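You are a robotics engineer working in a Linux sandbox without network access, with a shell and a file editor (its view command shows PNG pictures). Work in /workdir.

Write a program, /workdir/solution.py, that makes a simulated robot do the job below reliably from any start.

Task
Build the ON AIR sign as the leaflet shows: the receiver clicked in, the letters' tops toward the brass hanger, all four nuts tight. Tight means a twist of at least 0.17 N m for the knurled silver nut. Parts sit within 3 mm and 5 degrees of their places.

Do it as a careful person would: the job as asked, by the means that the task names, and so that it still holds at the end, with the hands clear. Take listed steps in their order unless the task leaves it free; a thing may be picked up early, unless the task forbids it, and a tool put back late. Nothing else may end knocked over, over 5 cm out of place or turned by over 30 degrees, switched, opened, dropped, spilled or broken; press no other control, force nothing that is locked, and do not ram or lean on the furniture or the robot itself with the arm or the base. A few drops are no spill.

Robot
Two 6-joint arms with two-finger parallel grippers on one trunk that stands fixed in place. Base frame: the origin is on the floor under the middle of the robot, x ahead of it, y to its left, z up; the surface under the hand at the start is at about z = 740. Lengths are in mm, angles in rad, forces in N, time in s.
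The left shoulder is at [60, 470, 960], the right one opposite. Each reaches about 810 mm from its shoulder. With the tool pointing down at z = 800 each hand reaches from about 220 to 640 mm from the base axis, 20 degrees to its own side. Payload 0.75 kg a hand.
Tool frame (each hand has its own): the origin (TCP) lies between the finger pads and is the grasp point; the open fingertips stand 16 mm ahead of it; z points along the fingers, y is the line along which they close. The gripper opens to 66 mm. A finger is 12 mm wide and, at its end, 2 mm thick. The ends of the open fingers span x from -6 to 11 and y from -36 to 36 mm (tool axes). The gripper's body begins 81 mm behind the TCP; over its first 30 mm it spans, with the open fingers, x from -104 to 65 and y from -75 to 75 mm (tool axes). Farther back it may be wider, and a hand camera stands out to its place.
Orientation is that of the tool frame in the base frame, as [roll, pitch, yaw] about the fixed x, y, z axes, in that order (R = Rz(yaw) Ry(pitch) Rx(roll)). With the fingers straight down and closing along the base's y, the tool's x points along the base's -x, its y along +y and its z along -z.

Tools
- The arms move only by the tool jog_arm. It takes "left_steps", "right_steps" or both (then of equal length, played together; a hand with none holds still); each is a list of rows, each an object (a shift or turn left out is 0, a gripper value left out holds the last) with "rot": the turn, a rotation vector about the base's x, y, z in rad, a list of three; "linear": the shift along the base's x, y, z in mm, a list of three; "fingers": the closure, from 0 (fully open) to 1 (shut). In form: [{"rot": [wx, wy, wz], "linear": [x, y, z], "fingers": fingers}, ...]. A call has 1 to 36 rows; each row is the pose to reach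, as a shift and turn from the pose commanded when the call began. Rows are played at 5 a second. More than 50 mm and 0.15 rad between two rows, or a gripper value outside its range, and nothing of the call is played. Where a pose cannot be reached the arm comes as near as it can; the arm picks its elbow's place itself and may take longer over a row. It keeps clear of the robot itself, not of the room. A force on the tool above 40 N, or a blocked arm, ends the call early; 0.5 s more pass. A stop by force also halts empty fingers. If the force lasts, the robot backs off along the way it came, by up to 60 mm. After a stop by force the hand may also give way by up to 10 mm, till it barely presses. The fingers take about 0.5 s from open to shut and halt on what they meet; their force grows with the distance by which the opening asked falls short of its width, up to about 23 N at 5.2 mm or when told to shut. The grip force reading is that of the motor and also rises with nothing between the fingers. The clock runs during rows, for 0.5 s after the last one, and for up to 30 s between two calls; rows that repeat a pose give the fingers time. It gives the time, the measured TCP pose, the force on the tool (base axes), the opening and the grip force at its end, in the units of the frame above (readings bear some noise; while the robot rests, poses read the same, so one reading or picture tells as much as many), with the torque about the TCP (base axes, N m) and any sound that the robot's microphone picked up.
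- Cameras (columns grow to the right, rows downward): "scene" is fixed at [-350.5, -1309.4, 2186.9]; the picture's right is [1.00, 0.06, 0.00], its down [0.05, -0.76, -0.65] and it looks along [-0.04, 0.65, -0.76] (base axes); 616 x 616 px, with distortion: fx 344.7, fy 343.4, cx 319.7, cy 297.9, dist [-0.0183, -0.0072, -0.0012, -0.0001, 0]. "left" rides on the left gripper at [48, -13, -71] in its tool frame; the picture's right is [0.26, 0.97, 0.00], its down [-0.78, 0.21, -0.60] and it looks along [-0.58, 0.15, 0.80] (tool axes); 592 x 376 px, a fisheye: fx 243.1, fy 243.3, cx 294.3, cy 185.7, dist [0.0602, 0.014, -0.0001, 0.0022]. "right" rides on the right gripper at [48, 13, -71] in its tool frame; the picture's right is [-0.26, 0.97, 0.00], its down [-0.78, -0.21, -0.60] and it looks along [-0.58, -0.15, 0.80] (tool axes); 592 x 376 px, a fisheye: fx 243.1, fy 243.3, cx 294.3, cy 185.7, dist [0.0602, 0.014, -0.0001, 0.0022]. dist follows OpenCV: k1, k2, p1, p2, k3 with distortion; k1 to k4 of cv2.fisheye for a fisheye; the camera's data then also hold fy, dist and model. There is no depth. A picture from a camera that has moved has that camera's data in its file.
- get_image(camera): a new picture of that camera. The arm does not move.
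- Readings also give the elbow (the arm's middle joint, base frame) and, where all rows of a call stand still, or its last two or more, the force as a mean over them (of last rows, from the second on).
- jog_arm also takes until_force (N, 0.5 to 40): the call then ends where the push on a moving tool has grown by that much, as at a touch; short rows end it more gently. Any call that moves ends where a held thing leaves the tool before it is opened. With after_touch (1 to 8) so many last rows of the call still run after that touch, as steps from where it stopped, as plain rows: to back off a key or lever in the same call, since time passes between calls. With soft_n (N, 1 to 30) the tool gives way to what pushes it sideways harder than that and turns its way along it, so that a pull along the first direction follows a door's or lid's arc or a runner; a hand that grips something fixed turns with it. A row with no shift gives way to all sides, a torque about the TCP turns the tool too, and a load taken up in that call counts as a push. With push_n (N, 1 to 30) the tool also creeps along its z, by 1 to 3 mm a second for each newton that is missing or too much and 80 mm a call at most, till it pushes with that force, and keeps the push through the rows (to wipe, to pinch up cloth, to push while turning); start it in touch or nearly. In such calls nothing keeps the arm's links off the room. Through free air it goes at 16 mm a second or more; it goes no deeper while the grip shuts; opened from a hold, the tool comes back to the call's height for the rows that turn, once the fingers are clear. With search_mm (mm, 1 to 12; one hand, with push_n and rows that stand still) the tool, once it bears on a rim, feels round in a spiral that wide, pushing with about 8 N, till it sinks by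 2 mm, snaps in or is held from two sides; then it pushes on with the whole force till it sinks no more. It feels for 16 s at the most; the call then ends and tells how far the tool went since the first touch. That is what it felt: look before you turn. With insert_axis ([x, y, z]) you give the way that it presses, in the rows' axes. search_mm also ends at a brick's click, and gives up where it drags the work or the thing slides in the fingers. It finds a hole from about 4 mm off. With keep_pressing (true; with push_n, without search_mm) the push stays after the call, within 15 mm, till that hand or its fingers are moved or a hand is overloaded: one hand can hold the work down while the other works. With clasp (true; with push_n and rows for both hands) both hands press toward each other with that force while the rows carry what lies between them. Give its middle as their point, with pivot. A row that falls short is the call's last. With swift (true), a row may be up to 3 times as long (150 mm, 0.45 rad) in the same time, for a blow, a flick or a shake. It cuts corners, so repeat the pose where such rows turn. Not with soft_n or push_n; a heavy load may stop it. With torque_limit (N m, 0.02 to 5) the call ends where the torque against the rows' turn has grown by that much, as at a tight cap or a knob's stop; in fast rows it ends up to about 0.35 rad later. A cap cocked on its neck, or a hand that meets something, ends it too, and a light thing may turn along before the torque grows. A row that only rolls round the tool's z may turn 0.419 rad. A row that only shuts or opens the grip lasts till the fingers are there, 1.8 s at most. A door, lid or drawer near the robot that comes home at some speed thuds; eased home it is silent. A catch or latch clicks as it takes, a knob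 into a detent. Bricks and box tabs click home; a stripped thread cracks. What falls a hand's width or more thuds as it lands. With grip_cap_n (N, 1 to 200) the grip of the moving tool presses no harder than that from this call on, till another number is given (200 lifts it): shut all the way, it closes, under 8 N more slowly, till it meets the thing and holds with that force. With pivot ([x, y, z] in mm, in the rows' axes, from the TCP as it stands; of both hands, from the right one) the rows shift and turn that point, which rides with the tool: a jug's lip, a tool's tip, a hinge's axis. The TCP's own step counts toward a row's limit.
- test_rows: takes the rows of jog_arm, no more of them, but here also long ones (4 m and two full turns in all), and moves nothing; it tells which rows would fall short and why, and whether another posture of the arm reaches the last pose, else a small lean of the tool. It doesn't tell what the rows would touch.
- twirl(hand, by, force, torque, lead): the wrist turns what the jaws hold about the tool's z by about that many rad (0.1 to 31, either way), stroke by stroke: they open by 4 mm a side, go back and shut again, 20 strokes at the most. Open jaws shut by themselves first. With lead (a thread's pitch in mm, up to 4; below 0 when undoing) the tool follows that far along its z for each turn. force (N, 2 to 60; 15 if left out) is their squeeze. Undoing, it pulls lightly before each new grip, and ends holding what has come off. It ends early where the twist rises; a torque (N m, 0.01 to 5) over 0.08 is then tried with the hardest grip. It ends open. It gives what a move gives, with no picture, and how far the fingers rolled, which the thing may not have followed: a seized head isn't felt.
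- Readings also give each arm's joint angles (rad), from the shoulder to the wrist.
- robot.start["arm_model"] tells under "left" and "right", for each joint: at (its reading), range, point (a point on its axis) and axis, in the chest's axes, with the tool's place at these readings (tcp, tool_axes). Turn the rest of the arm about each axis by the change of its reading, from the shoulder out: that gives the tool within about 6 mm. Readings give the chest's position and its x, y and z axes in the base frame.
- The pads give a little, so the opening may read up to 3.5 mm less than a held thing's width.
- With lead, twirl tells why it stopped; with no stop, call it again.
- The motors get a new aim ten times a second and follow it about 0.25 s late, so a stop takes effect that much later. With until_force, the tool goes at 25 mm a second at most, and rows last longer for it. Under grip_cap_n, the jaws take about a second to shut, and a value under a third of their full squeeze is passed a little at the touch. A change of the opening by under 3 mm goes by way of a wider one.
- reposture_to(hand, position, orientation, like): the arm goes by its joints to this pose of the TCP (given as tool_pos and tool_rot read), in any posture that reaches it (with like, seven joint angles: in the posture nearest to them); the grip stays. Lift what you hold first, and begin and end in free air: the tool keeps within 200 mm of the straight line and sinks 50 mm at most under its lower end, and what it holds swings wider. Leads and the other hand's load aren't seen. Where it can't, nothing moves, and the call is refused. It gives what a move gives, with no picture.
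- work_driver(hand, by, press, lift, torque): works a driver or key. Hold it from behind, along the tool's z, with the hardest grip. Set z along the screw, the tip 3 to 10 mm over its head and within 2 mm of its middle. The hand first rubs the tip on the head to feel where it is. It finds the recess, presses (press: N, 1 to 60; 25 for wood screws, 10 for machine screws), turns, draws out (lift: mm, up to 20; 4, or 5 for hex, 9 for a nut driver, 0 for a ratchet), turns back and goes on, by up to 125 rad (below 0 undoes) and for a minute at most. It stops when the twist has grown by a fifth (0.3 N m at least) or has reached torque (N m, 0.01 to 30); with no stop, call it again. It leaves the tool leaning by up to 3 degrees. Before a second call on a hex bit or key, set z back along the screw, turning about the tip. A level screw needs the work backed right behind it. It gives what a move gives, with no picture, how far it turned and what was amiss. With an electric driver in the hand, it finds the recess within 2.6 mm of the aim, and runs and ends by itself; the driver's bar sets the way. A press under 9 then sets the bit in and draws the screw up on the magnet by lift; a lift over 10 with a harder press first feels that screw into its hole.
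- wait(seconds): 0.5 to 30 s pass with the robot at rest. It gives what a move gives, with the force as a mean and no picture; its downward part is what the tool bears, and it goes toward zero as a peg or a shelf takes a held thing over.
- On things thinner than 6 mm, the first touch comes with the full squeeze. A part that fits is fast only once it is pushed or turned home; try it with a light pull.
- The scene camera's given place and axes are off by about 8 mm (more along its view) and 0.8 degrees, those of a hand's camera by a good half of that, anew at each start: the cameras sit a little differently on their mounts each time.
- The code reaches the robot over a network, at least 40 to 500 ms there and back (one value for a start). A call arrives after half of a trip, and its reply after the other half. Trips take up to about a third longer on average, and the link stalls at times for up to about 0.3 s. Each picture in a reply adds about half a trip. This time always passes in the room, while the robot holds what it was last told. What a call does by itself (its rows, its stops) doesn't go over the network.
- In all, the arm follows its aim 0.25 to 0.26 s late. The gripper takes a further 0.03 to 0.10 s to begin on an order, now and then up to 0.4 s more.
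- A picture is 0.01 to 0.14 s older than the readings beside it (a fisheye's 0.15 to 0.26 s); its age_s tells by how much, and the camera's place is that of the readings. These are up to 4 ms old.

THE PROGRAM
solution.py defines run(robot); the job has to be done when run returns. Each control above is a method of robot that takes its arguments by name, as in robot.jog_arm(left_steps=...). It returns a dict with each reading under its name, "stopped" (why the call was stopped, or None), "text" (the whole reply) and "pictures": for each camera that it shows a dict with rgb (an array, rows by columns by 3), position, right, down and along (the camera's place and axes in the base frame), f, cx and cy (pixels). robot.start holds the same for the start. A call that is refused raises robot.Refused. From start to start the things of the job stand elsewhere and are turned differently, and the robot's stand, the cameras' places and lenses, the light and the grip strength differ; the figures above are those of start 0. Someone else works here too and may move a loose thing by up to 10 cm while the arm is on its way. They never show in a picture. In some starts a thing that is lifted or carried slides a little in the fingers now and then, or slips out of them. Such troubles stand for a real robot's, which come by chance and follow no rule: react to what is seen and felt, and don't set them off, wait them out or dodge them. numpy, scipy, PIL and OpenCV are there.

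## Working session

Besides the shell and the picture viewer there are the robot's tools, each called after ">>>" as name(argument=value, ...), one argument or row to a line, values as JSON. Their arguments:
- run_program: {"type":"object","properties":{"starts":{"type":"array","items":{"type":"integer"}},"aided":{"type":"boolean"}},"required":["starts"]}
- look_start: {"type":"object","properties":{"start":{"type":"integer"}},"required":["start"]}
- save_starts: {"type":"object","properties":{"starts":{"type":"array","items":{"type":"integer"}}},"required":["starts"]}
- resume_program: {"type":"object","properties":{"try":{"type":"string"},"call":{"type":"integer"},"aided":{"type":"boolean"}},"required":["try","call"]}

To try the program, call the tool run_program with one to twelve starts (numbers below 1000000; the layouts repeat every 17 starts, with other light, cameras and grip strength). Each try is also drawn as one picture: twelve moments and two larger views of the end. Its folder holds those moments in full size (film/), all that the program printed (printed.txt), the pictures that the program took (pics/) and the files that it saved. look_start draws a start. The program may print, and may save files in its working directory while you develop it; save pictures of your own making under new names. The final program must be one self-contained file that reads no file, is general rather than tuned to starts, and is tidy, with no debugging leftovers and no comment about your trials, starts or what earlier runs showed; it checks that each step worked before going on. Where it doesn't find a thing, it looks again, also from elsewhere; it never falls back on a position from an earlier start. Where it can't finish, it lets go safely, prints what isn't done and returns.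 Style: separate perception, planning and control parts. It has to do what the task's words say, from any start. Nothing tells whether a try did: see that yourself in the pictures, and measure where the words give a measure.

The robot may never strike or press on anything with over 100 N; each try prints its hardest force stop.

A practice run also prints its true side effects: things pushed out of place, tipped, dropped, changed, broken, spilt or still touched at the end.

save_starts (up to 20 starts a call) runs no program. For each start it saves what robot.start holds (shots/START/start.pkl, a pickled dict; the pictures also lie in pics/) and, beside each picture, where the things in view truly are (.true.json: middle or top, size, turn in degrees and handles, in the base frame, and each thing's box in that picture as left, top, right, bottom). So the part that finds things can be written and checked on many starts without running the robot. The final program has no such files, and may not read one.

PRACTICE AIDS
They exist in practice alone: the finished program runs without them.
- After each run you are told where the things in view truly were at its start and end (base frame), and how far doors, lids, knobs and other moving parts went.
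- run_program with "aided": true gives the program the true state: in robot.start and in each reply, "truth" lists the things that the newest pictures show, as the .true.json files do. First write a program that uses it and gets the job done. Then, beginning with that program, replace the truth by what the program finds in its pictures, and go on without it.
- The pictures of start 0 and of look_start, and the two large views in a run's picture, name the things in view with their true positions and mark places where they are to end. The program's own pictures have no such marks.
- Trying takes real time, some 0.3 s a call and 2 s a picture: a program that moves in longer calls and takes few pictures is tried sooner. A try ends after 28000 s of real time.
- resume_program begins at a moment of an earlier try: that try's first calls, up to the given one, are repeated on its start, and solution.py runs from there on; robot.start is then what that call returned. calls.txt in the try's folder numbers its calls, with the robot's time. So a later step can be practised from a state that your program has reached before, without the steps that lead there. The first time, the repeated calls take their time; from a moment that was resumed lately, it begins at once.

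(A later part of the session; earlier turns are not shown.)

```bash
cd /workdir; cmp solution.py old/final_025.py && echo same; ls runs | tail -20; ls runs/025_start628 | head; cat runs/025_start628/printed.txt | tail -40
```

```text
same
024_start516
024_start517
024_start519
024_start520
024_start521
024_start522
024_start523
024_start524
025_start612
025_start614
025_start615
025_start616
025_start618
025_start619
025_start620
025_start623
025_start625
025_start626
025_start627
025_start628
calls.txt
film
film.png
pics
printed.txt
solution.py
Setback: the long silver spacer was no longer in its place
Setback: the gold frame would not go into its place
Setback: the right arm stopped in row 24 (right hand): the held thing left the tool
Setback: the right arm stopped in row 4 (right hand): the force on the tool passed its limit at 40 N
Setback: the right arm stopped in row 3 (right hand): the force on the tool passed its limit at 40 N
Setback: the right arm stopped in row 4 (right hand): the force on the tool passed its limit at 40 N
Setback: the right arm stopped in row 3 (right hand): the force on the tool passed its limit at 46 N
Setback: the right arm stopped in row 3 (right hand): the force on the tool passed its limit at 45 N
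Setback: the right arm stopped in row 4 (right hand): the force on the tool passed its limit at 40 N
Setback: the right arm stopped in row 4 (right hand): the force on the tool passed its limit at 40 N
Setback: the right arm stopped in row 3 (right hand): the force on the tool passed its limit at 40 N
Setback: the right arm stopped in row 3 (right hand): the force on the tool passed its limit at 40 N
Setback: the right arm stopped in row 4 (right hand): the force on the tool passed its limit at 44 N
Setback: the right arm stopped in row 3 (right hand): the force on the tool passed its limit at 48 N
Setback: the right arm stopped in row 4 (right hand): the force on the tool passed its limit at 40 N
Setback: the right arm stopped in row 4 (right hand): the force on the tool passed its limit at 40 N
Setback: the right arm stopped in row 4 (right hand): the force on the tool passed its limit at 41 N
Setback: the right arm stopped in row 3 (right hand): the force on the tool passed its limit at 46 N
Setback: the right arm stopped in row 4 (right hand): the force on the tool passed its limit at 44 N
Setback: the right arm stopped in row 4 (right hand): the force on the tool passed its limit at 40 N
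Setback: the right arm stopped in row 3 (right hand): the force on the tool passed its limit at 40 N
Not done: knurled nut, knurled nut, knurled nut
```

```bash
cd /workdir; cat src/j_job.py
```

```text
# =====================================================================================
# The job
# =====================================================================================

# What makes a step fail: a trouble, or a picture from which nothing can be worked out.
SETBACKS = (Trouble, ValueError, cv2.error)


class Builder(Handler):
    """Builds the sign in the leaflet's order, one checked step after another."""

    ORDER = [(kind, stud) for kind in ("receiver", "long", "frame", "short", "plate", "nut")
             for stud in (range(4) if kind in ROUND else [None])]
    MOST_FRUITLESS_STEPS = 20
    # Turning a nut: the opening between strokes, the middle of the fingertips along the tool's x,
    # and the heights over the board between which they are kept.
    NUT_OPENING, TIP_MIDDLE, TIP_HEIGHTS = 35.0, 3.5, (52.3, 58.0)
    # The turn that a nut runs freely, the least turn that makes it tight, the twist that it has to
    # withstand, and the wrist's own friction.
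    FREE_RUN, TIGHT_RUN, TWIST, IDLE_TWIST = 35.6, 37.4, 0.17, 0.12

    def __init__(self, robot):
        super().__init__(robot)
        self.sited, self.searches = False, 0

    # ----- the board

    def slide_board(self, goal):
        grasp, arms = self.planner.board_grasp(self.calibration.board(), goal), self.arms
        if grasp is None:
            raise Trouble("the back board can't be taken hold of")
        hand = grasp.hand
        trace("SLIDE", hand, goal[:3, 3], lean_of(grasp.grip), grasp.width)
        self.travel(hand, raised(self.calibration.board() @ grasp.grip, 40 if self.scene.has("plate") else 80), OPEN)
        arms.move(hand, raised(self.sight(hand, insist=True) @ grasp.grip, 22), opening=grasp.opening)
        hold = self.sight(hand, insist=True) @ grasp.grip
        arms.move(hand, hold, 8)
        arms.settle(hand, raised(hold, -0.5), Slack(1.5, 1.0, 0.02, 0.03), tries=3)
        board = self.sight(hand)
        self.close_on(grasp, "board")
        held = inverse(arms.tool(hand)) @ board
        try:
            for _ in range(3):
                if norm(step_between(arms.tool(hand) @ held, goal)[:2]) > 6:
                    arms.move(hand, goal @ inverse(held), 7)
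        finally:
            self.calibration.set_board(arms.tool(hand) @ held, 6, 0.1)
        self.leave(hand)

    def bring_board(self):
        """Slides the board to where the arms reach all of it, after moving aside what lies in its way."""
        route = self.planner.route()
        if route is None:
            raise Trouble("no place was found for the back board")
        sweep = self.planner.sweep(route)
        for _ in range(12):
            if not self.planner.in_the_way(sweep):
                self.look_again(route[-1][:2, 3])
            things = self.planner.in_the_way(sweep)
            if not things:
                for goal in route[1:]:
                    self.slide_board(goal)
                self.sited = True
                return
            if not any(self.shift(thing, sweep) for thing in things):
                break
            if self.scene.uncovered:
                self.look_again(self.scene.uncovered.pop())
        raise Trouble("the way for the back board can't be cleared")

    def leave(self, hand, room=8.0):
        """Lets go of the sign and sees where that has got to."""
        self.withdraw(hand, room)
        self.arms.set_opening(hand, OPEN)
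        self.sight(hand, insist=True)

    # ----- fitting

    def depths(self, hand, seat):
        """How deep the load is over its studs or in its socket, at each mouth, and how far it is to the side."""
        load, board = self.load[hand], self.sight(hand)
        off = carry(inverse(board) @ self.arms.tool(hand) @ load.pose, mouths(load.kind)) - carry(seat, mouths(load.kind))
        trace("depths", ENTRY[load.kind] - off[:, 2], "aside", (off @ (seat @ inverse(load.pose))[:3, :3])[:, :2].ravel(), "F", self.arms.reading[hand + "_wrist_force"])
        return ENTRY[load.kind] - off[:, 2], norm(off[:, :2], axis=1).max()

    def aim(self, hand, seat):
        """Brings the load to 3 mm above its studs or socket, on the line that a dip will follow. Gives its height."""
        load, arms = self.load[hand], self.arms
        mouth = raised(seat, ENTRY[load.kind])
        yaw = 0.03 if load.kind in ROUND else 0.01 if load.kind == "receiver" else 0.004
        for ease in (1.0, 1.0, 1.3, 1.6, 1.9, 2.2):
            board = self.sight(hand)
            point = carry(load.pose, -HEIGHT[load.kind] * UP)
            goal = pose(-3 * arms.dip_line(hand, point)) @ board @ mouth @ inverse(load.pose)
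            slack = Slack(0.5 * ease, min(1.5 * ease, 2.0), 0.012 * ease, yaw * ease)
            if arms.settle(hand, goal, slack, point, tries=3) == 0:
                break
        height = (arms.tool(hand) @ load.pose)[2, 3] - (board @ mouth)[2, 3]
        trace_aim(self, hand, board @ mouth, height, point, ease)
        return height

    def enter(self, hand, seat, width):
        """After a dip: feels for the way in if need be, and presses the receiver home. Tells whether the load is in."""
        kind, (depths, aside) = self.load[hand].kind, self.depths(hand, seat)
        if kind == "nut":
            return aside < 1.4 + 0.4 * np.clip(depths[0], 0, 3) and depths[0] > -1.5
        if depths.min() < 2.5:
            self.arms.feel_in(hand, width)
            depths, aside = self.depths(hand, seat)
        started = depths.min() > 2.5 and aside < 2.6 + 0.15 * min(depths.min(), 30)
        if kind == "receiver":
            return self.arms.clicked or started and self.click_in(hand) or self.resists_pull(hand, seat)
        return started

    def resists_pull(self, hand, seat):
        """Tries the held receiver with a light pull, since a click may go unheard. Tells whether it is fast."""
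        arms, start = self.arms, self.arms.tool(hand)
        arms.rise(hand, 18, 6)
        view = arms.look(hand)
        self.check_load(hand, view)
        fast = hangs_on(view, self.calibration.mount[hand], self.scene, self.load[hand].pose, seat)
        trace("pull", fast, arms.tool(hand)[2, 3] - start[2, 3])
        if fast:
            arms.clicked = True
            arms.move(hand, start, 5)
        return fast

    def introduce(self, hand, seat):
        """Gets the load started on its studs; a nut only onto its stud's tip, the receiver right into its socket."""
        load, arms = self.load[hand], self.arms
        mouth = raised(seat, ENTRY[load.kind])
        self.travel(hand, self.calibration.board() @ raised(mouth, 20) @ inverse(load.pose))
        for attempt in range(5):
            board = self.sight(hand, insist=True)
            if has_slid(load.kind, load.pose, load.grasp.grip):
                raise Trouble(f"the {NAMES[load.kind]} has slid in the fingers")
            arms.move(hand, board @ raised(mouth, 5) @ inverse(load.pose), 10)
            arms.dip(hand, self.aim(hand, seat) + 7, carry(load.pose, -HEIGHT[load.kind] * UP))
            if self.enter(hand, seat, 3 + attempt // 2):
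                return
            arms.rise(hand, max((board @ mouth)[2, 3] - (arms.tool(hand) @ load.pose)[2, 3], 0) + 10, 6)
        raise Trouble(f"the {NAMES[load.kind]} would not go into its place")

    def lower(self, hand, seat):
        """Takes the load down its studs. One that slips out on the way slides home by itself."""
        load = self.load[hand]
        try:
            for _ in range(3):
                short = load.overhang() if load.kind in ROUND else 0.0
                self.arms.move(hand, self.calibration.board() @ raised(seat, short - 1.5) @ inverse(load.pose), 6)
                if self.depths(hand, seat)[0].min() > ENTRY[load.kind] - short - 4:
                    return
            raise Trouble(f"the {NAMES[load.kind]} stuck on its way down")
        except Trouble:
            if self.holds(hand):
                raise

    def start_nut(self, hand, seat, stud):
        """Turns the held nut onto its stud, and off again unless it runs true."""
        arms, room = self.arms, self.arms.roll_room(hand)[0]
        bound = arms.spin(hand, room, 0, 0.25, 0.15)
        depths, aside = self.depths(hand, seat)
        ahead, back = arms.roll_room(hand)
        if bound or aside > 2.8 or depths[0] > 5:
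            arms.spin(hand, -min(room - ahead + 1, back), 0, 0.25, 0.3)
            raise Trouble("the nut did not take on its stud")
        self.scene.nut_turns[stud] = room - ahead

    def keep_height(self, hand):
        low, high = self.TIP_HEIGHTS
        for _ in range(2):
            tips = self.arms.tool(hand)[2, 3] - FINGERTIP - self.calibration.board()[2, 3]
            if not low <= tips <= high:
                self.arms.dip(hand, tips - (low + high) / 2, FINGERTIP * UP)

    def wind_back(self, hand, stud):
        """Opens the fingers and turns them back round the nut."""
        arms = self.arms
        arms.set_opening(hand, self.NUT_OPENING)
        self.keep_height(hand)
        angle = self.planner.roll_window(hand, arms.tool(hand), stud)[1]
        if arms.spin(hand, -angle, self.NUT_OPENING, 0.4, 0.2, self.TIP_MIDDLE):
            raise Trouble("the open fingers met something")

    def stroke(self, hand, stud, angle, pace):
        """Grips the nut and turns it. Tells whether it withstood the twist."""
        arms, room = self.arms, self.arms.roll_room(hand)[0]
        angle = min(angle, self.planner.roll_window(hand, arms.tool(hand), stud)[0])
        stopped = arms.spin(hand, angle, 0, pace, self.TWIST, self.TIP_MIDDLE)
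        if arms.gap(hand) < RADIUS["nut"]:
            raise Trouble("the fingers slipped off the nut")
        self.scene.nut_turns[stud] += room - arms.roll_room(hand)[0]
        trace("stroke", stud, pace, self.scene.nut_turns[stud], arms.tool(hand)[:3, 3], arms.gap(hand), arms.twist(hand))
        return stopped or arms.twist(hand) > self.IDLE_TWIST + self.TWIST

    def tighten(self, hand, stud):
        """Runs a nut down, then turns it slowly till it withstands the twist; twice over if that comes early."""
        turns, withstood = self.scene.nut_turns, False
        for _ in range(32):
            self.wind_back(hand, stud)
            again, free = withstood, self.FREE_RUN - turns[stud]
            if free > 0.4 and not again:
                withstood = self.stroke(hand, stud, free, 0.4)
                continue
            withstood = self.stroke(hand, stud, 3.6, 0.11)
            if withstood and (again or turns[stud] > self.TIGHT_RUN):
                return
        raise Trouble("the nut would not get tight")

    def click_in(self, hand):
        """Presses the receiver down. Tells whether it clicked."""
        for force in (14, 19):
            if not self.arms.clicked:
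                self.arms.press(hand, force)
        return self.arms.clicked

    def fasten(self, hand, kind, stud):
        """Clicks the receiver in, or tightens a nut and then turns it on as far as the grip allows; and lets go."""
        if kind == "receiver" and not self.click_in(hand):
            self.scene.fitted.discard((kind, stud))
            self.scene.add(Thing(kind, self.calibration.board() @ raised(seat_pose(kind), 3)))
            raise Trouble("the receiver did not click")
        if kind == "nut":
            self.tighten(hand, stud)
        self.scene.fastened.add((kind, stud))
        if kind == "nut":
            self.arms.spin(hand, 0.55, 0, 0.06, along=self.TIP_MIDDLE)
            trace("push", stud, self.arms.twist(hand), self.arms.gap(hand), self.arms.reading[hand + "_finger_force"])
        self.leave(hand, 20.0 if kind == "receiver" else 8.0)

    def fit(self, thing, grasp, stud=None):
        hand, kind = grasp.hand, thing.kind
        self.take(thing, grasp)
        seat = self.planner.seat_for(hand, self.load[hand], stud)
        if seat is None:
            raise Trouble(f"the place of the {NAMES[kind]} is out of reach")
        trace("FIT", kind, stud, hand, self.planner.distance(hand, carry(self.calibration.board(), seat[:3, 3])))
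        self.introduce(hand, seat)
        if kind == "nut":
            self.start_nut(hand, seat, stud)
        elif kind != "receiver":
            self.lower(hand, seat)
        self.load[hand] = None
        self.scene.fitted.add((kind, stud))
        if kind == "nut":
            self.leave(hand)
        else:
            self.fasten(hand, kind, stud)

    def return_to(self, kind, stud):
        """Comes back to a part that is in its place but not yet fast: round a nut, or on top of the receiver."""
        arms = self.arms
        hand, tool = self.planner.reach_for(kind, stud, -7.5 if kind == "nut" else 0.0, self.TIP_MIDDLE)
        if tool is None:
            raise Trouble(f"the {NAMES[kind]} is out of reach")
        trace("RETURN", kind, stud, hand)
        self.travel(hand, self.calibration.board() @ raised(tool, 45), OPEN)
        arms.move(hand, self.sight(hand, insist=True) @ raised(tool, 18), 10, self.NUT_OPENING + 3 if kind == "nut" else 0)
        point = np.array([self.TIP_MIDDLE, 0, FINGERTIP])
        for _ in range(2):
            above = pose(-16 * arms.dip_line(hand, point)) @ self.sight(hand) @ tool
            if arms.settle(hand, above, Slack(0.8, 1.5, 0.012, 0.1), point, tries=3) == 0:
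                break
        arms.dip(hand, 16 + arms.tool(hand)[2, 3] - above[2, 3], point)
        if kind == "nut":
            self.keep_height(hand)
            arms.set_opening(hand, 0)
            if arms.gap(hand) < RADIUS["nut"]:
                self.scene.fitted.discard((kind, stud))
                self.scene.unsure.append(arms.tool(hand)[:2, 3])
                raise Trouble("the nut was no longer on its stud")
        self.fasten(hand, kind, stud)

    # ----- the order of things

    def search(self, kind):
        """For want of a thing to take: looks where a panel lay, moves what hinders or hides it, or looks all over."""
        scene = self.scene
        if scene.uncovered:
            return self.look_again(scene.uncovered.pop())
        for part in scene.loose(kind):
            if any(self.shift(thing, disc_mask(part.xy, 90)) for thing in self.planner.hindrances(part)):
                return
        self.searches += 1
        plate = scene.panels.get("plate")
        if kind not in PANELS and plate and not scene.loose(kind) and self.searches in (1, 3) \
                and self.shift(plate, hull_mask(corners(plate.pose, PANEL))):
            return
        take_stock(scene, self.look_over_table(), self.calibration)
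        if not scene.loose(kind) and kind not in scene.panels:
            scene.misses.clear()
            raise Trouble(f"no {NAMES[kind]} was found")

    def fit_panel(self, kind):
        panel = self.scene.panels.get(kind)
        grasp = panel and self.planner.panel_grasp(panel)
        if grasp:
            self.fit(panel, grasp)
        elif panel is None:
            self.search(kind)
        elif not self.shift(panel):
            raise Trouble(f"the {NAMES[kind]} is out of reach")

    def fit_part(self, kind, studs):
        choice = self.planner.next_part(kind, studs)
        if choice is not None:
            self.fit(*choice)
        elif not any(self.shift(part, taker=self.planner.hands_for(kind, studs[0])[0]) for part in self.scene.loose(kind)):
            self.search(kind)

    def undone(self):
        return [entry for entry in self.ORDER if entry not in self.scene.fastened]

    def advance(self):
        """Takes the next step."""
        if not self.arms.clicked and not self.scene.has("plate"):
            self.scene.fastened.discard(("receiver", None))
        kind = self.undone()[0][0]
        studs = [stud for other, stud in self.undone() if other == kind]
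        slack = [stud for stud in studs if self.scene.has(kind, stud)]
        trace("STEP", kind, studs, "t", float(self.arms.reading["t"]))
        if self.scene.bare is None:
            self.survey()
        elif not self.planner.board_in_reach(575 if self.sited else 535):
            self.bring_board()
        elif slack:
            self.return_to(kind, slack[0])
        elif kind in PANELS:
            self.fit_panel(kind)
        else:
            self.fit_part(kind, studs)

    def build(self):
        fewest, fruitless, shaken = len(self.ORDER), 0, False
        while self.undone() and fruitless < self.MOST_FRUITLESS_STEPS:
            try:
                if shaken:
                    self.recover()
                    shaken = False
                self.advance()
            except SETBACKS as trouble:
                print("Setback:", trouble)
                trace("SETBACK", trouble, "t", float(self.arms.reading["t"]))
                shaken = True
            fruitless += 1
            if len(self.undone()) < fewest:
                fewest, fruitless, self.searches = len(self.undone()), 0, 0

    def stand_clear(self):
        """Lets go of everything and takes the hands away."""
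        for _ in range(5):
            try:
                self.free_hands()
                for hand in HANDS:
                    self.park(hand)
                return
            except SETBACKS as trouble:
                print("Setback:", trouble)


def run(robot):
    builder = Builder(robot)
    builder.build()
    builder.stand_clear()
    left = [NAMES[kind] for kind, _ in builder.undone()]
    print("Not done: " + ", ".join(left) if left else "The sign is built.")
```

```bash
cd /workdir; head -c 1500 runs/025_start628/calls.txt; echo; wc runs/025_start628/calls.txt; ls runs/025_start628/pics | tail -5; ls runs/025_start628/pics | wc -l; grep -n -i "left the tool\|limit" runs/025_start628/calls.txt | cut -c1-250 | head -30
```

```text
1 3.2 s jog_arm
2 7.2 s jog_arm
3 8.5 s jog_arm
4 8.6 s get_image
5 11.4 s jog_arm
6 11.5 s get_image
7 14.3 s jog_arm
8 14.3 s get_image
9 18.0 s jog_arm
10 18.0 s get_image
11 21.2 s jog_arm
12 21.3 s get_image
13 23.9 s jog_arm
14 24.2 s get_image
15 27.1 s jog_arm
16 27.1 s get_image
17 31.1 s jog_arm
18 31.2 s get_image
19 35.6 s jog_arm
20 35.6 s get_image
21 38.4 s jog_arm
22 38.4 s get_image
23 39.9 s jog_arm
24 39.9 s get_image
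25 42.8 s jog_arm
26 42.8 s get_image
27 45.6 s jog_arm
28 45.7 s get_image
29 49.3 s jog_arm
30 49.4 s get_image
31 52.6 s jog_arm
32 52.7 s get_image
33 55.3 s jog_arm
34 55.4 s get_image
35 58.2 s jog_arm
36 58.3 s get_image
37 62.3 s jog_arm
38 62.4 s get_image
39 66.8 s jog_arm
40 66.8 s get_image
41 69.5 s jog_arm
42 69.5 s get_image
43 84.4 s jog_arm
44 84.4 s get_image
45 86.3 s jog_arm
46 86.4 s get_image
47 89.2 s jog_arm
48 89.3 s get_image
49 90.9 s jog_arm
50 92.5 s jog_arm
51 92.5 s get_image
52 94.1 s jog_arm
53 95.7 s jog_arm
54 97.1 s jog_arm
55 99.8 s jog_arm
56 99.9 s get_image
57 102.5 s jog_arm
58 102.6 s get_image
59 104.3 s jog_arm
60 104.3 s get_image
61 106.8 s jog_arm
62 108.9 s jog_arm
63 110.3 s jog_arm
64 113.1 s jog_arm
65 113.2 s get_image
66 118.2 s jog_arm
67 122.4 s jog_arm
68 122.5 s get_image
69 124.3 s jog_arm
70 124.4 s get_image
71 125.8 s jog_arm
72 127.4 s jog_arm
73 130.2 s jog_arm
74 133.0 s jog_arm
75 133.0 s get_image
76 136.9 s jog_arm
77 137.1 s get_image
78 142.0 s jog_arm
79 142.0 s get_image
80
 1545  6180 33242 runs/025_start628/calls.txt
985_right.png
989_right.json
989_right.png
994_right.json
994_right.png
1036
```

View /workdir/runs/025_start628/film.png

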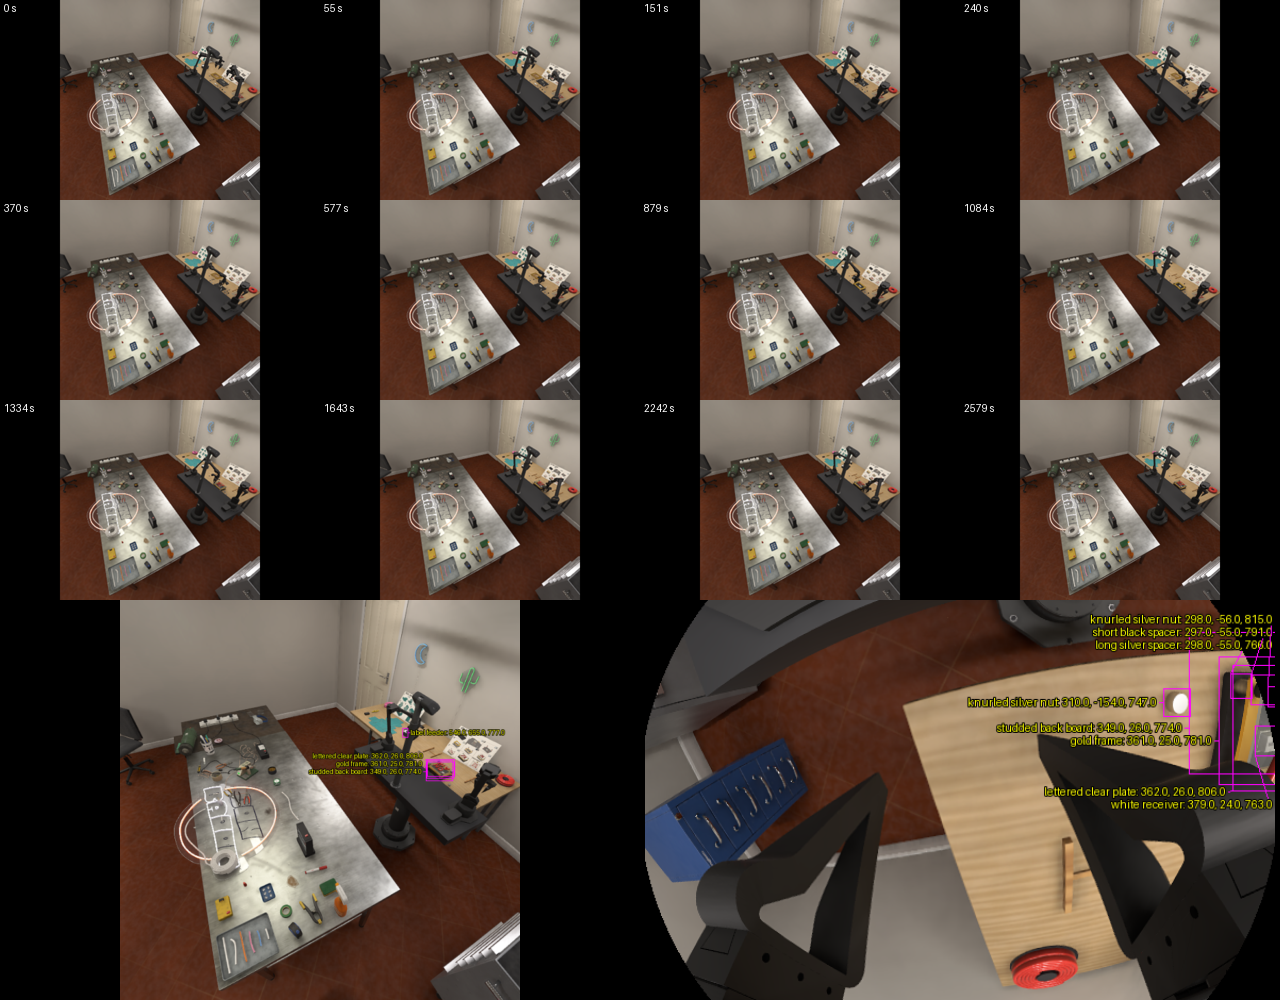

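```bash
cd /workdir; cat src/h_control.py
```

```text
# =====================================================================================
# Control
# =====================================================================================

class Trouble(Exception):
    """A step did not work out."""


@dataclass
class Slack:
    """How far a tool may be from its goal."""
    shift: float
    height: float
    lean: float
    yaw: float


class Arms:
    """Moves the arms in true poses, making up for their calibrated errors and their joints' friction."""

    # How far each joint gives way to a load, in rad for each N m.
    GIVE = np.array([0.012, 0.0045, 0.0033, 0.014, 0.008, 0.0])
    SHOULDER = np.eye(6)[1]

    def __init__(self, robot, calibration):
        self.robot, self.calibration = robot, calibration
        self.q, self.reading, self.clicked, self._blind = {}, None, False, {}
        # What the readings don't tell: how far the joints trail their commands, and which way each tool
        # is commanded to point (with the number of readings that this rests on).
        self.lag = {hand: np.zeros(6) for hand in HANDS}
        self.axis = {hand: (-UP, 5) for hand in HANDS}
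        self._read(robot.start)
        self.nominal_mount = {hand: inverse(calibration.kinematics[hand].forward(self.q[hand]))
                              @ self._camera_pose(robot.start["pictures"][hand]) for hand in HANDS}
        calibration.mount = dict(self.nominal_mount)

    @staticmethod
    def _camera_pose(picture):
        axes = Rotation.from_matrix(np.c_[picture["right"], picture["down"], picture["along"]]).as_matrix()
        return pose(picture["position"], axes)

    def _read(self, reply):
        self.reading = reply
        for sound in re.findall("snap|pop", str(reply.get("heard"))):
            self.clicked = sound == "snap"
        for hand in HANDS:
            axes = Rotation.from_euler("xyz", reply[hand + "_tool_rot"]).as_matrix()
            q = self.calibration.kinematics[hand].backward(pose(reply[hand + "_tool_pos"], axes))
            self.q[hand] = np.delete(reply[hand + "_joint angles"], 2) if q is None else q
        return reply

    def tool(self, hand):
        return self.calibration.tool(hand, self.q[hand])

    def gap(self, hand):
        return self.reading[hand + "_finger_gap"]

    def look(self, hand):
        picture = self.robot.get_image(camera=hand)["pictures"][hand]
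        q = self.calibration.kinematics[hand].backward(self._camera_pose(picture) @ inverse(self.nominal_mount[hand]))
        self.q[hand] = self.q[hand] if q is None else q
        image = cv2.GaussianBlur(np.asarray(picture["rgb"], np.float32), (0, 0), 0.7)
        return self.prepare(View(hand, self.q[hand], self.gap(hand), Lens(picture), image))

    def prepare(self, view):
        mount = self.calibration.mount[view.hand]
        key = (round(view.gap), mount.tobytes())
        if key not in self._blind:
            self._blind[key] = view.lens.blind(mount, view.gap)
        view.blind = self._blind[key]
        view.wood = table_colour(view, self.calibration.camera(view))
        return view

    def _sag(self, hand, q):
        """How far the joints' commands lie from their readings by gravity, and by friction on top of that."""
        kinematics = self.calibration.kinematics[hand]
        reach = norm((carry(kinematics.forward(q), -kinematics.HAND * UP) - kinematics.shoulder)[:2]) / 500
        return (np.array([0.0, 0.005 - 0.0256 * reach, -0.013, -0.001, 0.004, 0.005]),
                np.array([0.0035, 0.0139 * reach - 0.001, 0.0075, 0.0025, 0.0025, 0.0048]))

    def _commanded(self, hand, q, lag=0.0):
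        return self.calibration.kinematics[hand].forward(q + self._sag(hand, q)[0] + lag)

    def _felt_lag(self, hand):
        """How far the joints trail their commands, going by the load on the motors."""
        load = np.r_[np.divide(self.reading[hand + "_wrist_force"], 1000), self.reading[hand + "_moment"]]
        return -self.GIVE * (load @ self.calibration.kinematics[hand].slopes(self.q[hand], np.zeros(3)))

    def _jog(self, hand, rows, opening=None, **options):
        """Plays rows. Tells whether they ended early as one of the options asks; any other early end is a trouble."""
        if opening is not None:
            rows = [dict(row, fingers=float(np.clip(1 - opening / OPEN, 0, 1))) for row in rows]
        before, lag, (axis, count) = self.q[hand], self.lag[hand], self.axis[hand]
        try:
            reply = self._read(self.robot.jog_arm(**{hand + "_steps": rows}, **options))
        except self.robot.Refused as refusal:
            raise Trouble(f"a move was refused: {refusal}") from refusal
        q, stop, short = self.q[hand], reply["stopped"], "out of reach" in reply["text"]
        if stop or short or "push_n" in options:
            self.lag[hand] = np.zeros(6) if stop else self._felt_lag(hand)
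            self.axis[hand] = self._commanded(hand, q, self.lag[hand])[:3, 2], 1
        else:
            left = lag + before - q
            self.lag[hand] = np.r_[left[:3], np.clip(left, np.minimum(lag, 0), np.maximum(lag, 0))[3:]]
            axis = count * rot(rows[-1].get("rot", np.zeros(3))) @ axis + self._commanded(hand, q)[:3, 2]
            self.axis[hand] = axis / norm(axis), count + 1
        trace_jog(self, hand, options, reply)
        if short:
            raise Trouble(f"the {hand} arm fell short of a pose")
        if stop and "push_n" not in options and not ("torque_limit" in options and "torque grew" in stop):
            raise Trouble(f"the {hand} arm {stop.split(';')[0].split(' (the')[0]}")
        return bool(stop)

    def _play(self, hand, aims, opening, trust):
        """Aims the joints at these readings, a row each. `trust`: the share of a miss that is taken for lag."""
        origin = self._commanded(hand, self.q[hand], self.lag[hand])
        commands = [self._commanded(hand, q) for q in aims]
        first = step_between(origin, commands[0])
        if norm(first[:3]) > 40 or norm(first[3:]) > 0.12:
            commands.insert(0, blend(origin, commands[0], 0.5))
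        self._jog(hand, [{"linear": (command[:3, 3] - origin[:3, 3]).tolist(),
                          "rot": rotvec(command[:3, :3] @ origin[:3, :3].T).tolist()} for command in commands], opening)
        self.lag[hand] = trust * np.clip(aims[-1] - self.q[hand], -0.06, 0.06)

    def _through(self, hand, targets, opening=None, trust=0.5):
        """Leads each joint by its friction while it moves, and leaves it unloaded at the end."""
        aims, previous, lead = [], self.q[hand], np.zeros(6)
        for q in targets:
            moving = np.abs(q - previous) > 0.0007
            lead = np.where(moving, np.sign(q - previous), lead)
            previous = np.where(moving, q, previous)
            aims.append(q + lead * self._sag(hand, q)[1])
        aims += [aims[-1], aims[-1], targets[-1]]
        while aims:
            count = 30 if len(aims) > 35 else 35
            batch, aims = aims[:count], aims[count:]
            self._play(hand, batch, opening, 1.0 if aims else trust)

    def follow(self, hand, path, pace, opening=None):
        """Moves along these tool poses, `pace` mm a row at the most."""
        lengths = [max(norm(step[:3]), norm(step[3:]) * 320, 1e-6) for step in map(step_between, path, path[1:])]
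        marks = np.r_[0, np.cumsum(lengths)]
        count = int(np.ceil(marks[-1] / pace))
        strides = np.r_[0.35, 0.8, np.ones(count - 2), 0.8, 0.35, 0.1] if count > 2 else np.ones(count)
        targets = []
        for mark in np.cumsum(strides) / strides.sum() * marks[-1]:
            i = min(np.searchsorted(marks, mark) - 1, len(lengths) - 1)
            targets.append(self.calibration.joints(hand, blend(path[i], path[i + 1], (mark - marks[i]) / lengths[i])))
        if any(q is None for q in targets):
            raise Trouble("a pose was out of reach")
        self._through(hand, targets, opening)
        trace("moved", hand, path[-1][:3, 3], "by", float(marks[-1]), "miss", self.tool(hand)[:3, 3] - path[-1][:3, 3], np.degrees(step_between(path[-1], self.tool(hand))[3:]))

    def move(self, hand, goal, pace=20.0, opening=None):
        self.follow(hand, [self.tool(hand), goal], pace, opening)

    def rise(self, hand, height, pace=12.0):
        self.move(hand, raised(self.tool(hand), height), pace)

    def _corrections(self, hand, goal, point, slack):
        """The joint changes that bring a point on the tool to its place; joints that are near enough rest."""
        q, aim = self.q[hand], self.calibration.joints(hand, goal)
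        if aim is None:
            raise Trouble("a pose was out of reach")
        slopes = self.calibration.kinematics[hand].slopes(q, point)[[0, 1, 2, 5]]
        change = np.where(np.abs(aim - q) > slack.lean, aim - q, 0.0)
        free = [0, 1, 2, 5]
        change[free] = 0
        miss = np.r_[carry(goal, point) - carry(self.tool(hand), point), rotvec(goal[:3, :3] @ self.tool(hand)[:3, :3].T)[2]]
        change[free] = np.linalg.solve(slopes[:, free], miss - slopes @ change)
        if abs(change[5]) < slack.yaw:
            change[5] = 0
            change[:3] = np.linalg.solve(slopes[:3, :3], miss[:3] - slopes[:3, 3:] @ change[3:])
        dip = slopes[:3, 1] / norm(slopes[:3, 1])
        if abs(change[0]) * norm(slopes[:3, 0]) < slack.shift:
            change[0] = 0
        if abs(change[2]) * norm(np.cross(slopes[:3, 2], dip)) < slack.shift:
            change[2] = 0
        change[1] = (miss[2] - np.delete(slopes[2] * change, 1).sum()) / slopes[2, 1]
        if abs(change[1] * slopes[2, 1]) < slack.height:
            change[1] = 0
        return change

    def settle(self, hand, goal, slack, point=(0, 0, 0), tries=6):
        """Nudges the joints one by one till the tool is there. Gives the number of nudges."""
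        for nudges in range(tries):
            change, before = self._corrections(hand, goal, point, slack), self.q[hand]
            if not change.any():
                return nudges
            self._through(hand, [before + change * share for share in (0.6, 1.0)])
            trace("nudge", 1000 * change, 1000 * (self.q[hand] - before), carry(self.tool(hand), point) - carry(goal, point))
        return tries

    def dip_line(self, hand, point):
        """The way that a point on the tool goes for each mm that the shoulder alone lowers it."""
        slope = self.calibration.kinematics[hand].slopes(self.q[hand], point)[:3, 1]
        return slope / -slope[2]

    def dip(self, hand, depth, point):
        """Lowers the tool by the shoulder joint alone, which keeps it to its line within a fraction of a mm."""
        slope = self.calibration.kinematics[hand].slopes(self.q[hand], point)[2, 1]
        change = -depth / slope * self.SHOULDER
        self._through(hand, [self.q[hand] + share * change for share in np.linspace(0.1, 1, 5)], trust=1.0)

    def relax(self, hand):
        """Stops pushing on what the tool touches."""
        self.lag[hand] = self._felt_lag(hand)
        self._through(hand, [self.q[hand]])

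    def set_opening(self, hand, opening):
        self._jog(hand, [{}] * 3, opening)

    def press(self, hand, force):
        """Presses along the fingers with this force."""
        self._jog(hand, [{}] * 8, push_n=force)

    def feel_in(self, hand, width):
        """Presses down and feels round for the hole."""
        self._jog(hand, [{}] * 3, push_n=9, search_mm=width, insert_axis=[0, 0, -1])

    def roll_room(self, hand):
        return self.calibration.kinematics[hand].roll_room(self.q[hand])

    def twist(self, hand):
        """The torque on the wrist against a clockwise turn, its own friction included."""
        axis = self.calibration.kinematics[hand].forward(self.q[hand])[:3, 2]
        return -float(axis @ self.reading[hand + "_moment"])

    def spin(self, hand, angle, opening, pace, limit=None, along=0.0):
        """Sets the opening, then turns the tool clockwise by its wrist alone, about the point `along` between the
        fingertips. Tells whether it met the twist `limit`."""
        kinematics = self.calibration.kinematics[hand]
        wrist = -kinematics.HAND * self.axis[hand][0]
        axis = kinematics.forward(self.q[hand])[:3, 0] * along + FINGERTIP * self.axis[hand][0] - wrist
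        turns = np.outer(wrapped(np.r_[0, np.linspace(0, angle, int(abs(angle) / pace) + 2)]), axis / norm(axis))
        rows = [{"rot": turn.tolist(), "linear": (wrist - rot(turn) @ wrist).tolist()} for turn in turns]
        stopped = self._jog(hand, rows, opening, **({"torque_limit": limit} if limit else {}))
        friction = self._sag(hand, self.q[hand])[1] * self.SHOULDER
        self.lag[hand] = np.clip(self.lag[hand], -friction, friction)
        return stopped
```

```bash
cd /workdir; cat src/i_handling.py
```

```text
@dataclass(eq=False)
class Load(Thing):
    """A held thing: its pose in the tool's axes, how it was taken, from where, and how often it was to go back there."""
    grasp: Grasp = None
    source: np.ndarray = None
    returns: int = 0

    def overhang(self):
        """How far the fingertips stand below the thing's underside."""
        tips = [(x, side * self.grasp.width / 2, FINGERTIP) for x in (-1, 9) for side in (-1, 1)]
        return max(0.0, -HEIGHT[self.kind] - carry(inverse(self.pose), tips)[:, 2].min())


class Handler:
    """Gets about, looks, takes things and puts them down."""

    # The left hand's views of the table as (x, y, z, yaw, lean, opening); the right hand's are their mirror image.
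    SURVEY = [(280, 400, 930, 0, -0.15, 66), (290, 230, 930, 0, -0.1, 66), (290, 60, 930, 0, -0.1, 66),
              (400, 40, 920, -0.9, 0, 66), (380, 100, 900, -0.2, 0.1, 33), (470, 70, 920, -0.5, 0.3, 66),
              (540, 230, 930, -0.2, 0.3, 66), (480, 230, 930, -1.4, 0.1, 66), (530, 400, 930, 0, 0.1, 66),
              (410, 400, 930, 0, 0, 66)]
    SIDE = {"left": 1, "right": -1}
    CLEAR_HEIGHT = 850.0

    def __init__(self, robot):
        self.calibration, self.scene = Calibration(), Scene()
        self.arms = Arms(robot, self.calibration)
        self.planner = Planner(self.calibration, self.scene)
        self.load = {hand: None for hand in HANDS}
        self.survey_shifts = itertools.cycle((0, 25, -15, 45))

    # ----- getting about and looking

    def travel(self, hand, goal, opening=None):
        other = HANDS[hand == "left"]
        if self.SIDE[other] * self.arms.tool(other)[1, 3] < 330 and self.SIDE[hand] * goal[1, 3] < 330:
            self.park(other)
        load = self.load[hand]
        points = gripper_points(round(max(self.arms.gap(hand), opening or 0)))
        points = points if load is None else np.vstack([points, load_points(load)])
        path = self.planner.path(hand, self.arms.tool(hand), goal, points, self.planner.relief())
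        if path is None:
            raise Trouble("a pose was out of reach")
        self.arms.follow(hand, path, 22.0 if load and load.kind in PANELS else 36.0, opening)

    def park(self, hand):
        self.travel(hand, tool_pose([280, 400 * self.SIDE[hand], 930], 0, -0.15), None if self.load[hand] else OPEN)

    def look_at(self, xy, turn):
        hand, tool = self.planner.viewpoint(xy, turn)
        self.travel(hand, tool, OPEN)
        return self.arms.look(hand)

    def look_again(self, xy):
        take_stock(self.scene, [self.look_at(xy, turn) for turn in (-0.8, 0.8)], self.calibration)

    def look_over_table(self):
        """Pictures of the whole table, each time from other places."""
        views, shift = [], next(self.survey_shifts)
        for hand, side in self.SIDE.items():
            for x, y, z, yaw, lean, opening in self.SURVEY:
                self.travel(hand, tool_pose([x - abs(shift), side * (y + shift), z], side * yaw, lean), opening)
                views.append(self.arms.look(hand))
        return views

    def survey(self):
        """Calibrates the cameras and the arms, and finds out what lies where."""
        for hand in HANDS:
            self.park(hand)
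        views = self.look_over_table()
        for hand in HANDS:
            own = [view for view in views if view.hand == hand]
            self.calibration.mount[hand] = fit_mount(own, self.arms.nominal_mount[hand])
        views = [self.arms.prepare(view) for view in views]
        if not all(calibrate_on_board(views, self.calibration).values()):
            raise Trouble("the back board wasn't found")
        take_stock(self.scene, views, self.calibration)

    def sight(self, hand, insist=False):
        """The board as the hand's camera sees it now; the hand's load is measured in the same picture."""
        view = self.arms.look(hand)
        if self.load[hand]:
            self.check_load(hand, view)
        board = track_board(view, self.calibration, self.scene, self.load[hand])
        if board is None and insist:
            raise Trouble("the back board was no longer in its place")
        return self.calibration.board() if board is None else board

    def find_board(self):
        xy = self.calibration.board()[:2, 3]
        view = self.look_at(xy, 0.0)
        if track_board(view, self.calibration, self.scene) is None:
            views = [view] + [self.look_at(xy, turn) for turn in (-0.8, 0.8)]
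            if not find_board_again(views, self.calibration, self.scene) \
                    and not find_board_again(self.look_over_table(), self.calibration, self.scene):
                raise Trouble("the back board wasn't found")

    # ----- taking and putting down

    def refit(self, view, thing, span):
        """Corrects a thing's pose by a picture. Tells whether the thing was seen."""
        camera = self.calibration.camera(view)
        if thing.kind in PANELS:
            fit = refit_panel(view, camera, thing.kind, thing.pose, span)
            found = fit and fit.pose
        else:
            found = refit_part(view, camera, thing, span)
        if found is not None:
            thing.pose = found
        return found is not None

    def grips(self, grasp):
        return grasp.width - 4.5 < self.arms.gap(grasp.hand) < grasp.width + 1.5

    def close_on(self, grasp, kind):
        self.arms.set_opening(grasp.hand, 0)
        trace("grip", kind, self.arms.gap(grasp.hand), grasp.width)
        if not self.grips(grasp):
            raise Trouble(f"the fingers missed the {NAMES[kind]}")

    def take(self, thing, grasp):
        hand, arms = grasp.hand, self.arms
        trace("TAKE", thing.kind, hand, thing.xy, "lean", lean_of(grasp.grip), "cost", float(grasp.cost))
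        try:
            self.travel(hand, raised(thing.pose @ grasp.grip, 70), OPEN)
            view = arms.look(hand)
            self.refit(view, thing, 12)
            if add_newcomers(self.scene, view, self.calibration, thing.xy) \
                    and np.isinf(self.planner.crowding(self.planner.relief(thing), thing.pose @ grasp.grip, grasp.opening)):
                raise Trouble(f"something lay in the way of the {NAMES[thing.kind]}")
            arms.move(hand, raised(thing.pose @ grasp.grip, max(HEIGHT[thing.kind], 14) + 10), opening=grasp.opening)
            if not self.refit(arms.look(hand), thing, 6):
                raise Trouble(f"the {NAMES[thing.kind]} was no longer in its place")
            arms.move(hand, thing.pose @ grasp.grip, 8)
            for _ in range(2):
                self.refit(arms.look(hand), thing, 3)
                slack = Slack(0.7 if thing.kind == "nut" else 1.2, 1.2, 0.02, 0.03)
                if arms.settle(hand, thing.pose @ grasp.grip, slack, tries=2) == 0:
                    break
            self.close_on(grasp, thing.kind)
        except Trouble:
            self.scene.remove(thing)
            self.scene.doubt(thing.xy)
            raise
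        self.load[hand] = Load(thing.kind, gripped(thing, arms.tool(hand), grasp.grip), grasp=grasp, source=thing.pose)
        self.scene.remove(thing)
        if thing.kind in PANELS:
            self.scene.uncovered.append(thing.xy)
        arms.rise(hand, 40, 10)
        self.check_load(hand, arms.look(hand))

    def holds(self, hand):
        return self.arms.gap(hand) > self.load[hand].grasp.width - 4.5

    def check_load(self, hand, view):
        """Measures where the load sits between the fingers."""
        load = self.load[hand]
        if not self.holds(hand):
            raise Trouble(f"the {NAMES[load.kind]} slipped out of the fingers")
        held = measure_held(view, self.calibration.mount[hand], load.kind, load.pose)
        if held is not None:
            load.pose = held

    def check_place(self, hand, place):
        """Makes sure that nothing has come to lie where a small part is to be put down."""
        arms, load = self.arms, self.load[hand]
        self.travel(hand, raised(place, 60) @ inverse(load.pose))
        view = arms.look(hand)
        self.check_load(hand, view)
        camera = self.calibration.camera(view)
        points = np.insert(GRID_POINTS[disc_mask(place[:2, 3], RADIUS[load.kind] + 8)], 2, TABLE + 12, axis=1)
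        hidden = hides(load.kind, arms.tool(hand) @ load.pose, camera[:3, 3], points, 4)
        hidden |= self.planner.relief().hides(camera[:3, 3], points)
        trace("place", len(points), hidden.sum(), -1 if hidden.all() else (~shows_table(view, camera, points[~hidden])).sum())
        if not hidden.all() and (~shows_table(view, camera, points[~hidden])).sum() > 6:
            self.scene.doubt(place[:2, 3])
            raise Trouble(f"something lay where the {NAMES[load.kind]} was to be put down")

    def put_down(self, hand, place):
        arms, load = self.arms, self.load[hand]
        self.travel(hand, raised(place, 25) @ inverse(load.pose))
        self.check_load(hand, arms.look(hand))
        low = raised(place, load.overhang())
        arms.move(hand, raised(low, 3) @ inverse(load.pose), 8)
        arms.dip(hand, (arms.tool(hand) @ load.pose)[2, 3] - low[2, 3] + 3, carry(load.pose, -HEIGHT[load.kind] * UP))
        now = arms.tool(hand) @ load.pose
        trace("put", now[:3, 3] - place[:3, 3], np.degrees(lean_of(now)), load.overhang())
        if now[2, 3] > low[2, 3] + 5:
            self.scene.doubt(place[:2, 3])
            raise Trouble(f"the {NAMES[load.kind]} met something as it was put down")
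        thing = Thing(load.kind, level_pose(now[:2, 3], place[2, 3], yaw_of(now)))
        arms.set_opening(hand, load.grasp.opening)
        self.load[hand] = None
        self.scene.add(thing)
        arms.rise(hand, 40)
        if not self.refit(arms.look(hand), thing, 8):
            self.scene.remove(thing)
            self.scene.unsure.append(thing.xy)
            raise Trouble(f"the {NAMES[thing.kind]} didn't stay where it was put")

    def shift(self, thing, keep_free=None, taker=None):
        """Puts a thing somewhere handier, outside `keep_free`. Tells whether there was a way to."""
        if thing.kind in PANELS:
            plan = self.planner.panel_aside(thing, keep_free)
        else:
            plan = self.planner.transfer(thing, taker or self.planner.taker(thing), keep_free)
        if plan is not None:
            grasp, place = plan
            self.take(thing, grasp)
            if thing.kind not in PANELS:
                self.check_place(grasp.hand, place)
            self.put_down(grasp.hand, place)
        return plan is not None

    def withdraw(self, hand, room=8.0):
        """Lifts a hand straight up out of the work, with its load or else with the fingers opened by `room`."""
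        arms, load = self.arms, self.load[hand]
        if load and not self.holds(hand):
            self.scene.unsure.append(arms.tool(hand)[:2, 3])
            self.load[hand] = load = None
        if not load and arms.gap(hand) < OPEN - 4:
            arms.relax(hand)
            arms.set_opening(hand, arms.gap(hand) + room)
        height = min(self.CLEAR_HEIGHT - arms.tool(hand)[2, 3], 80)
        if height > 3:
            arms.rise(hand, height, 8 if load else 12)

    def let_go(self, hand):
        """Sets a load down by feel, however it sits in the fingers; where it came from, if the arm gets there."""
        load = self.load[hand]
        with suppress(Trouble):
            self.travel(hand, raised(load.source @ load.grasp.grip, 60))
        with suppress(Trouble):
            for _ in range(6):
                self.arms.press(hand, 5)
        self.load[hand] = None
        self.scene.unsure.append(self.arms.tool(hand)[:2, 3])
        self.withdraw(hand)

    def free_hands(self):
        for hand, load in self.load.items():
            if load:
                load.returns += 1
                if load.returns > 2:
                    self.let_go(hand)
            self.withdraw(hand)
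            if self.load[hand]:
                self.put_down(hand, load.source)

    def recover(self):
        """After a setback: empties the hands and looks again at all that may have changed."""
        self.scene.mishaps += [(hand, self.arms.tool(hand)) for hand in HANDS if self.arms.tool(hand)[2, 3] < 880]
        self.free_hands()
        if self.scene.bare is not None:
            self.find_board()
        while self.scene.unsure:
            self.look_again(self.scene.unsure.pop())
```

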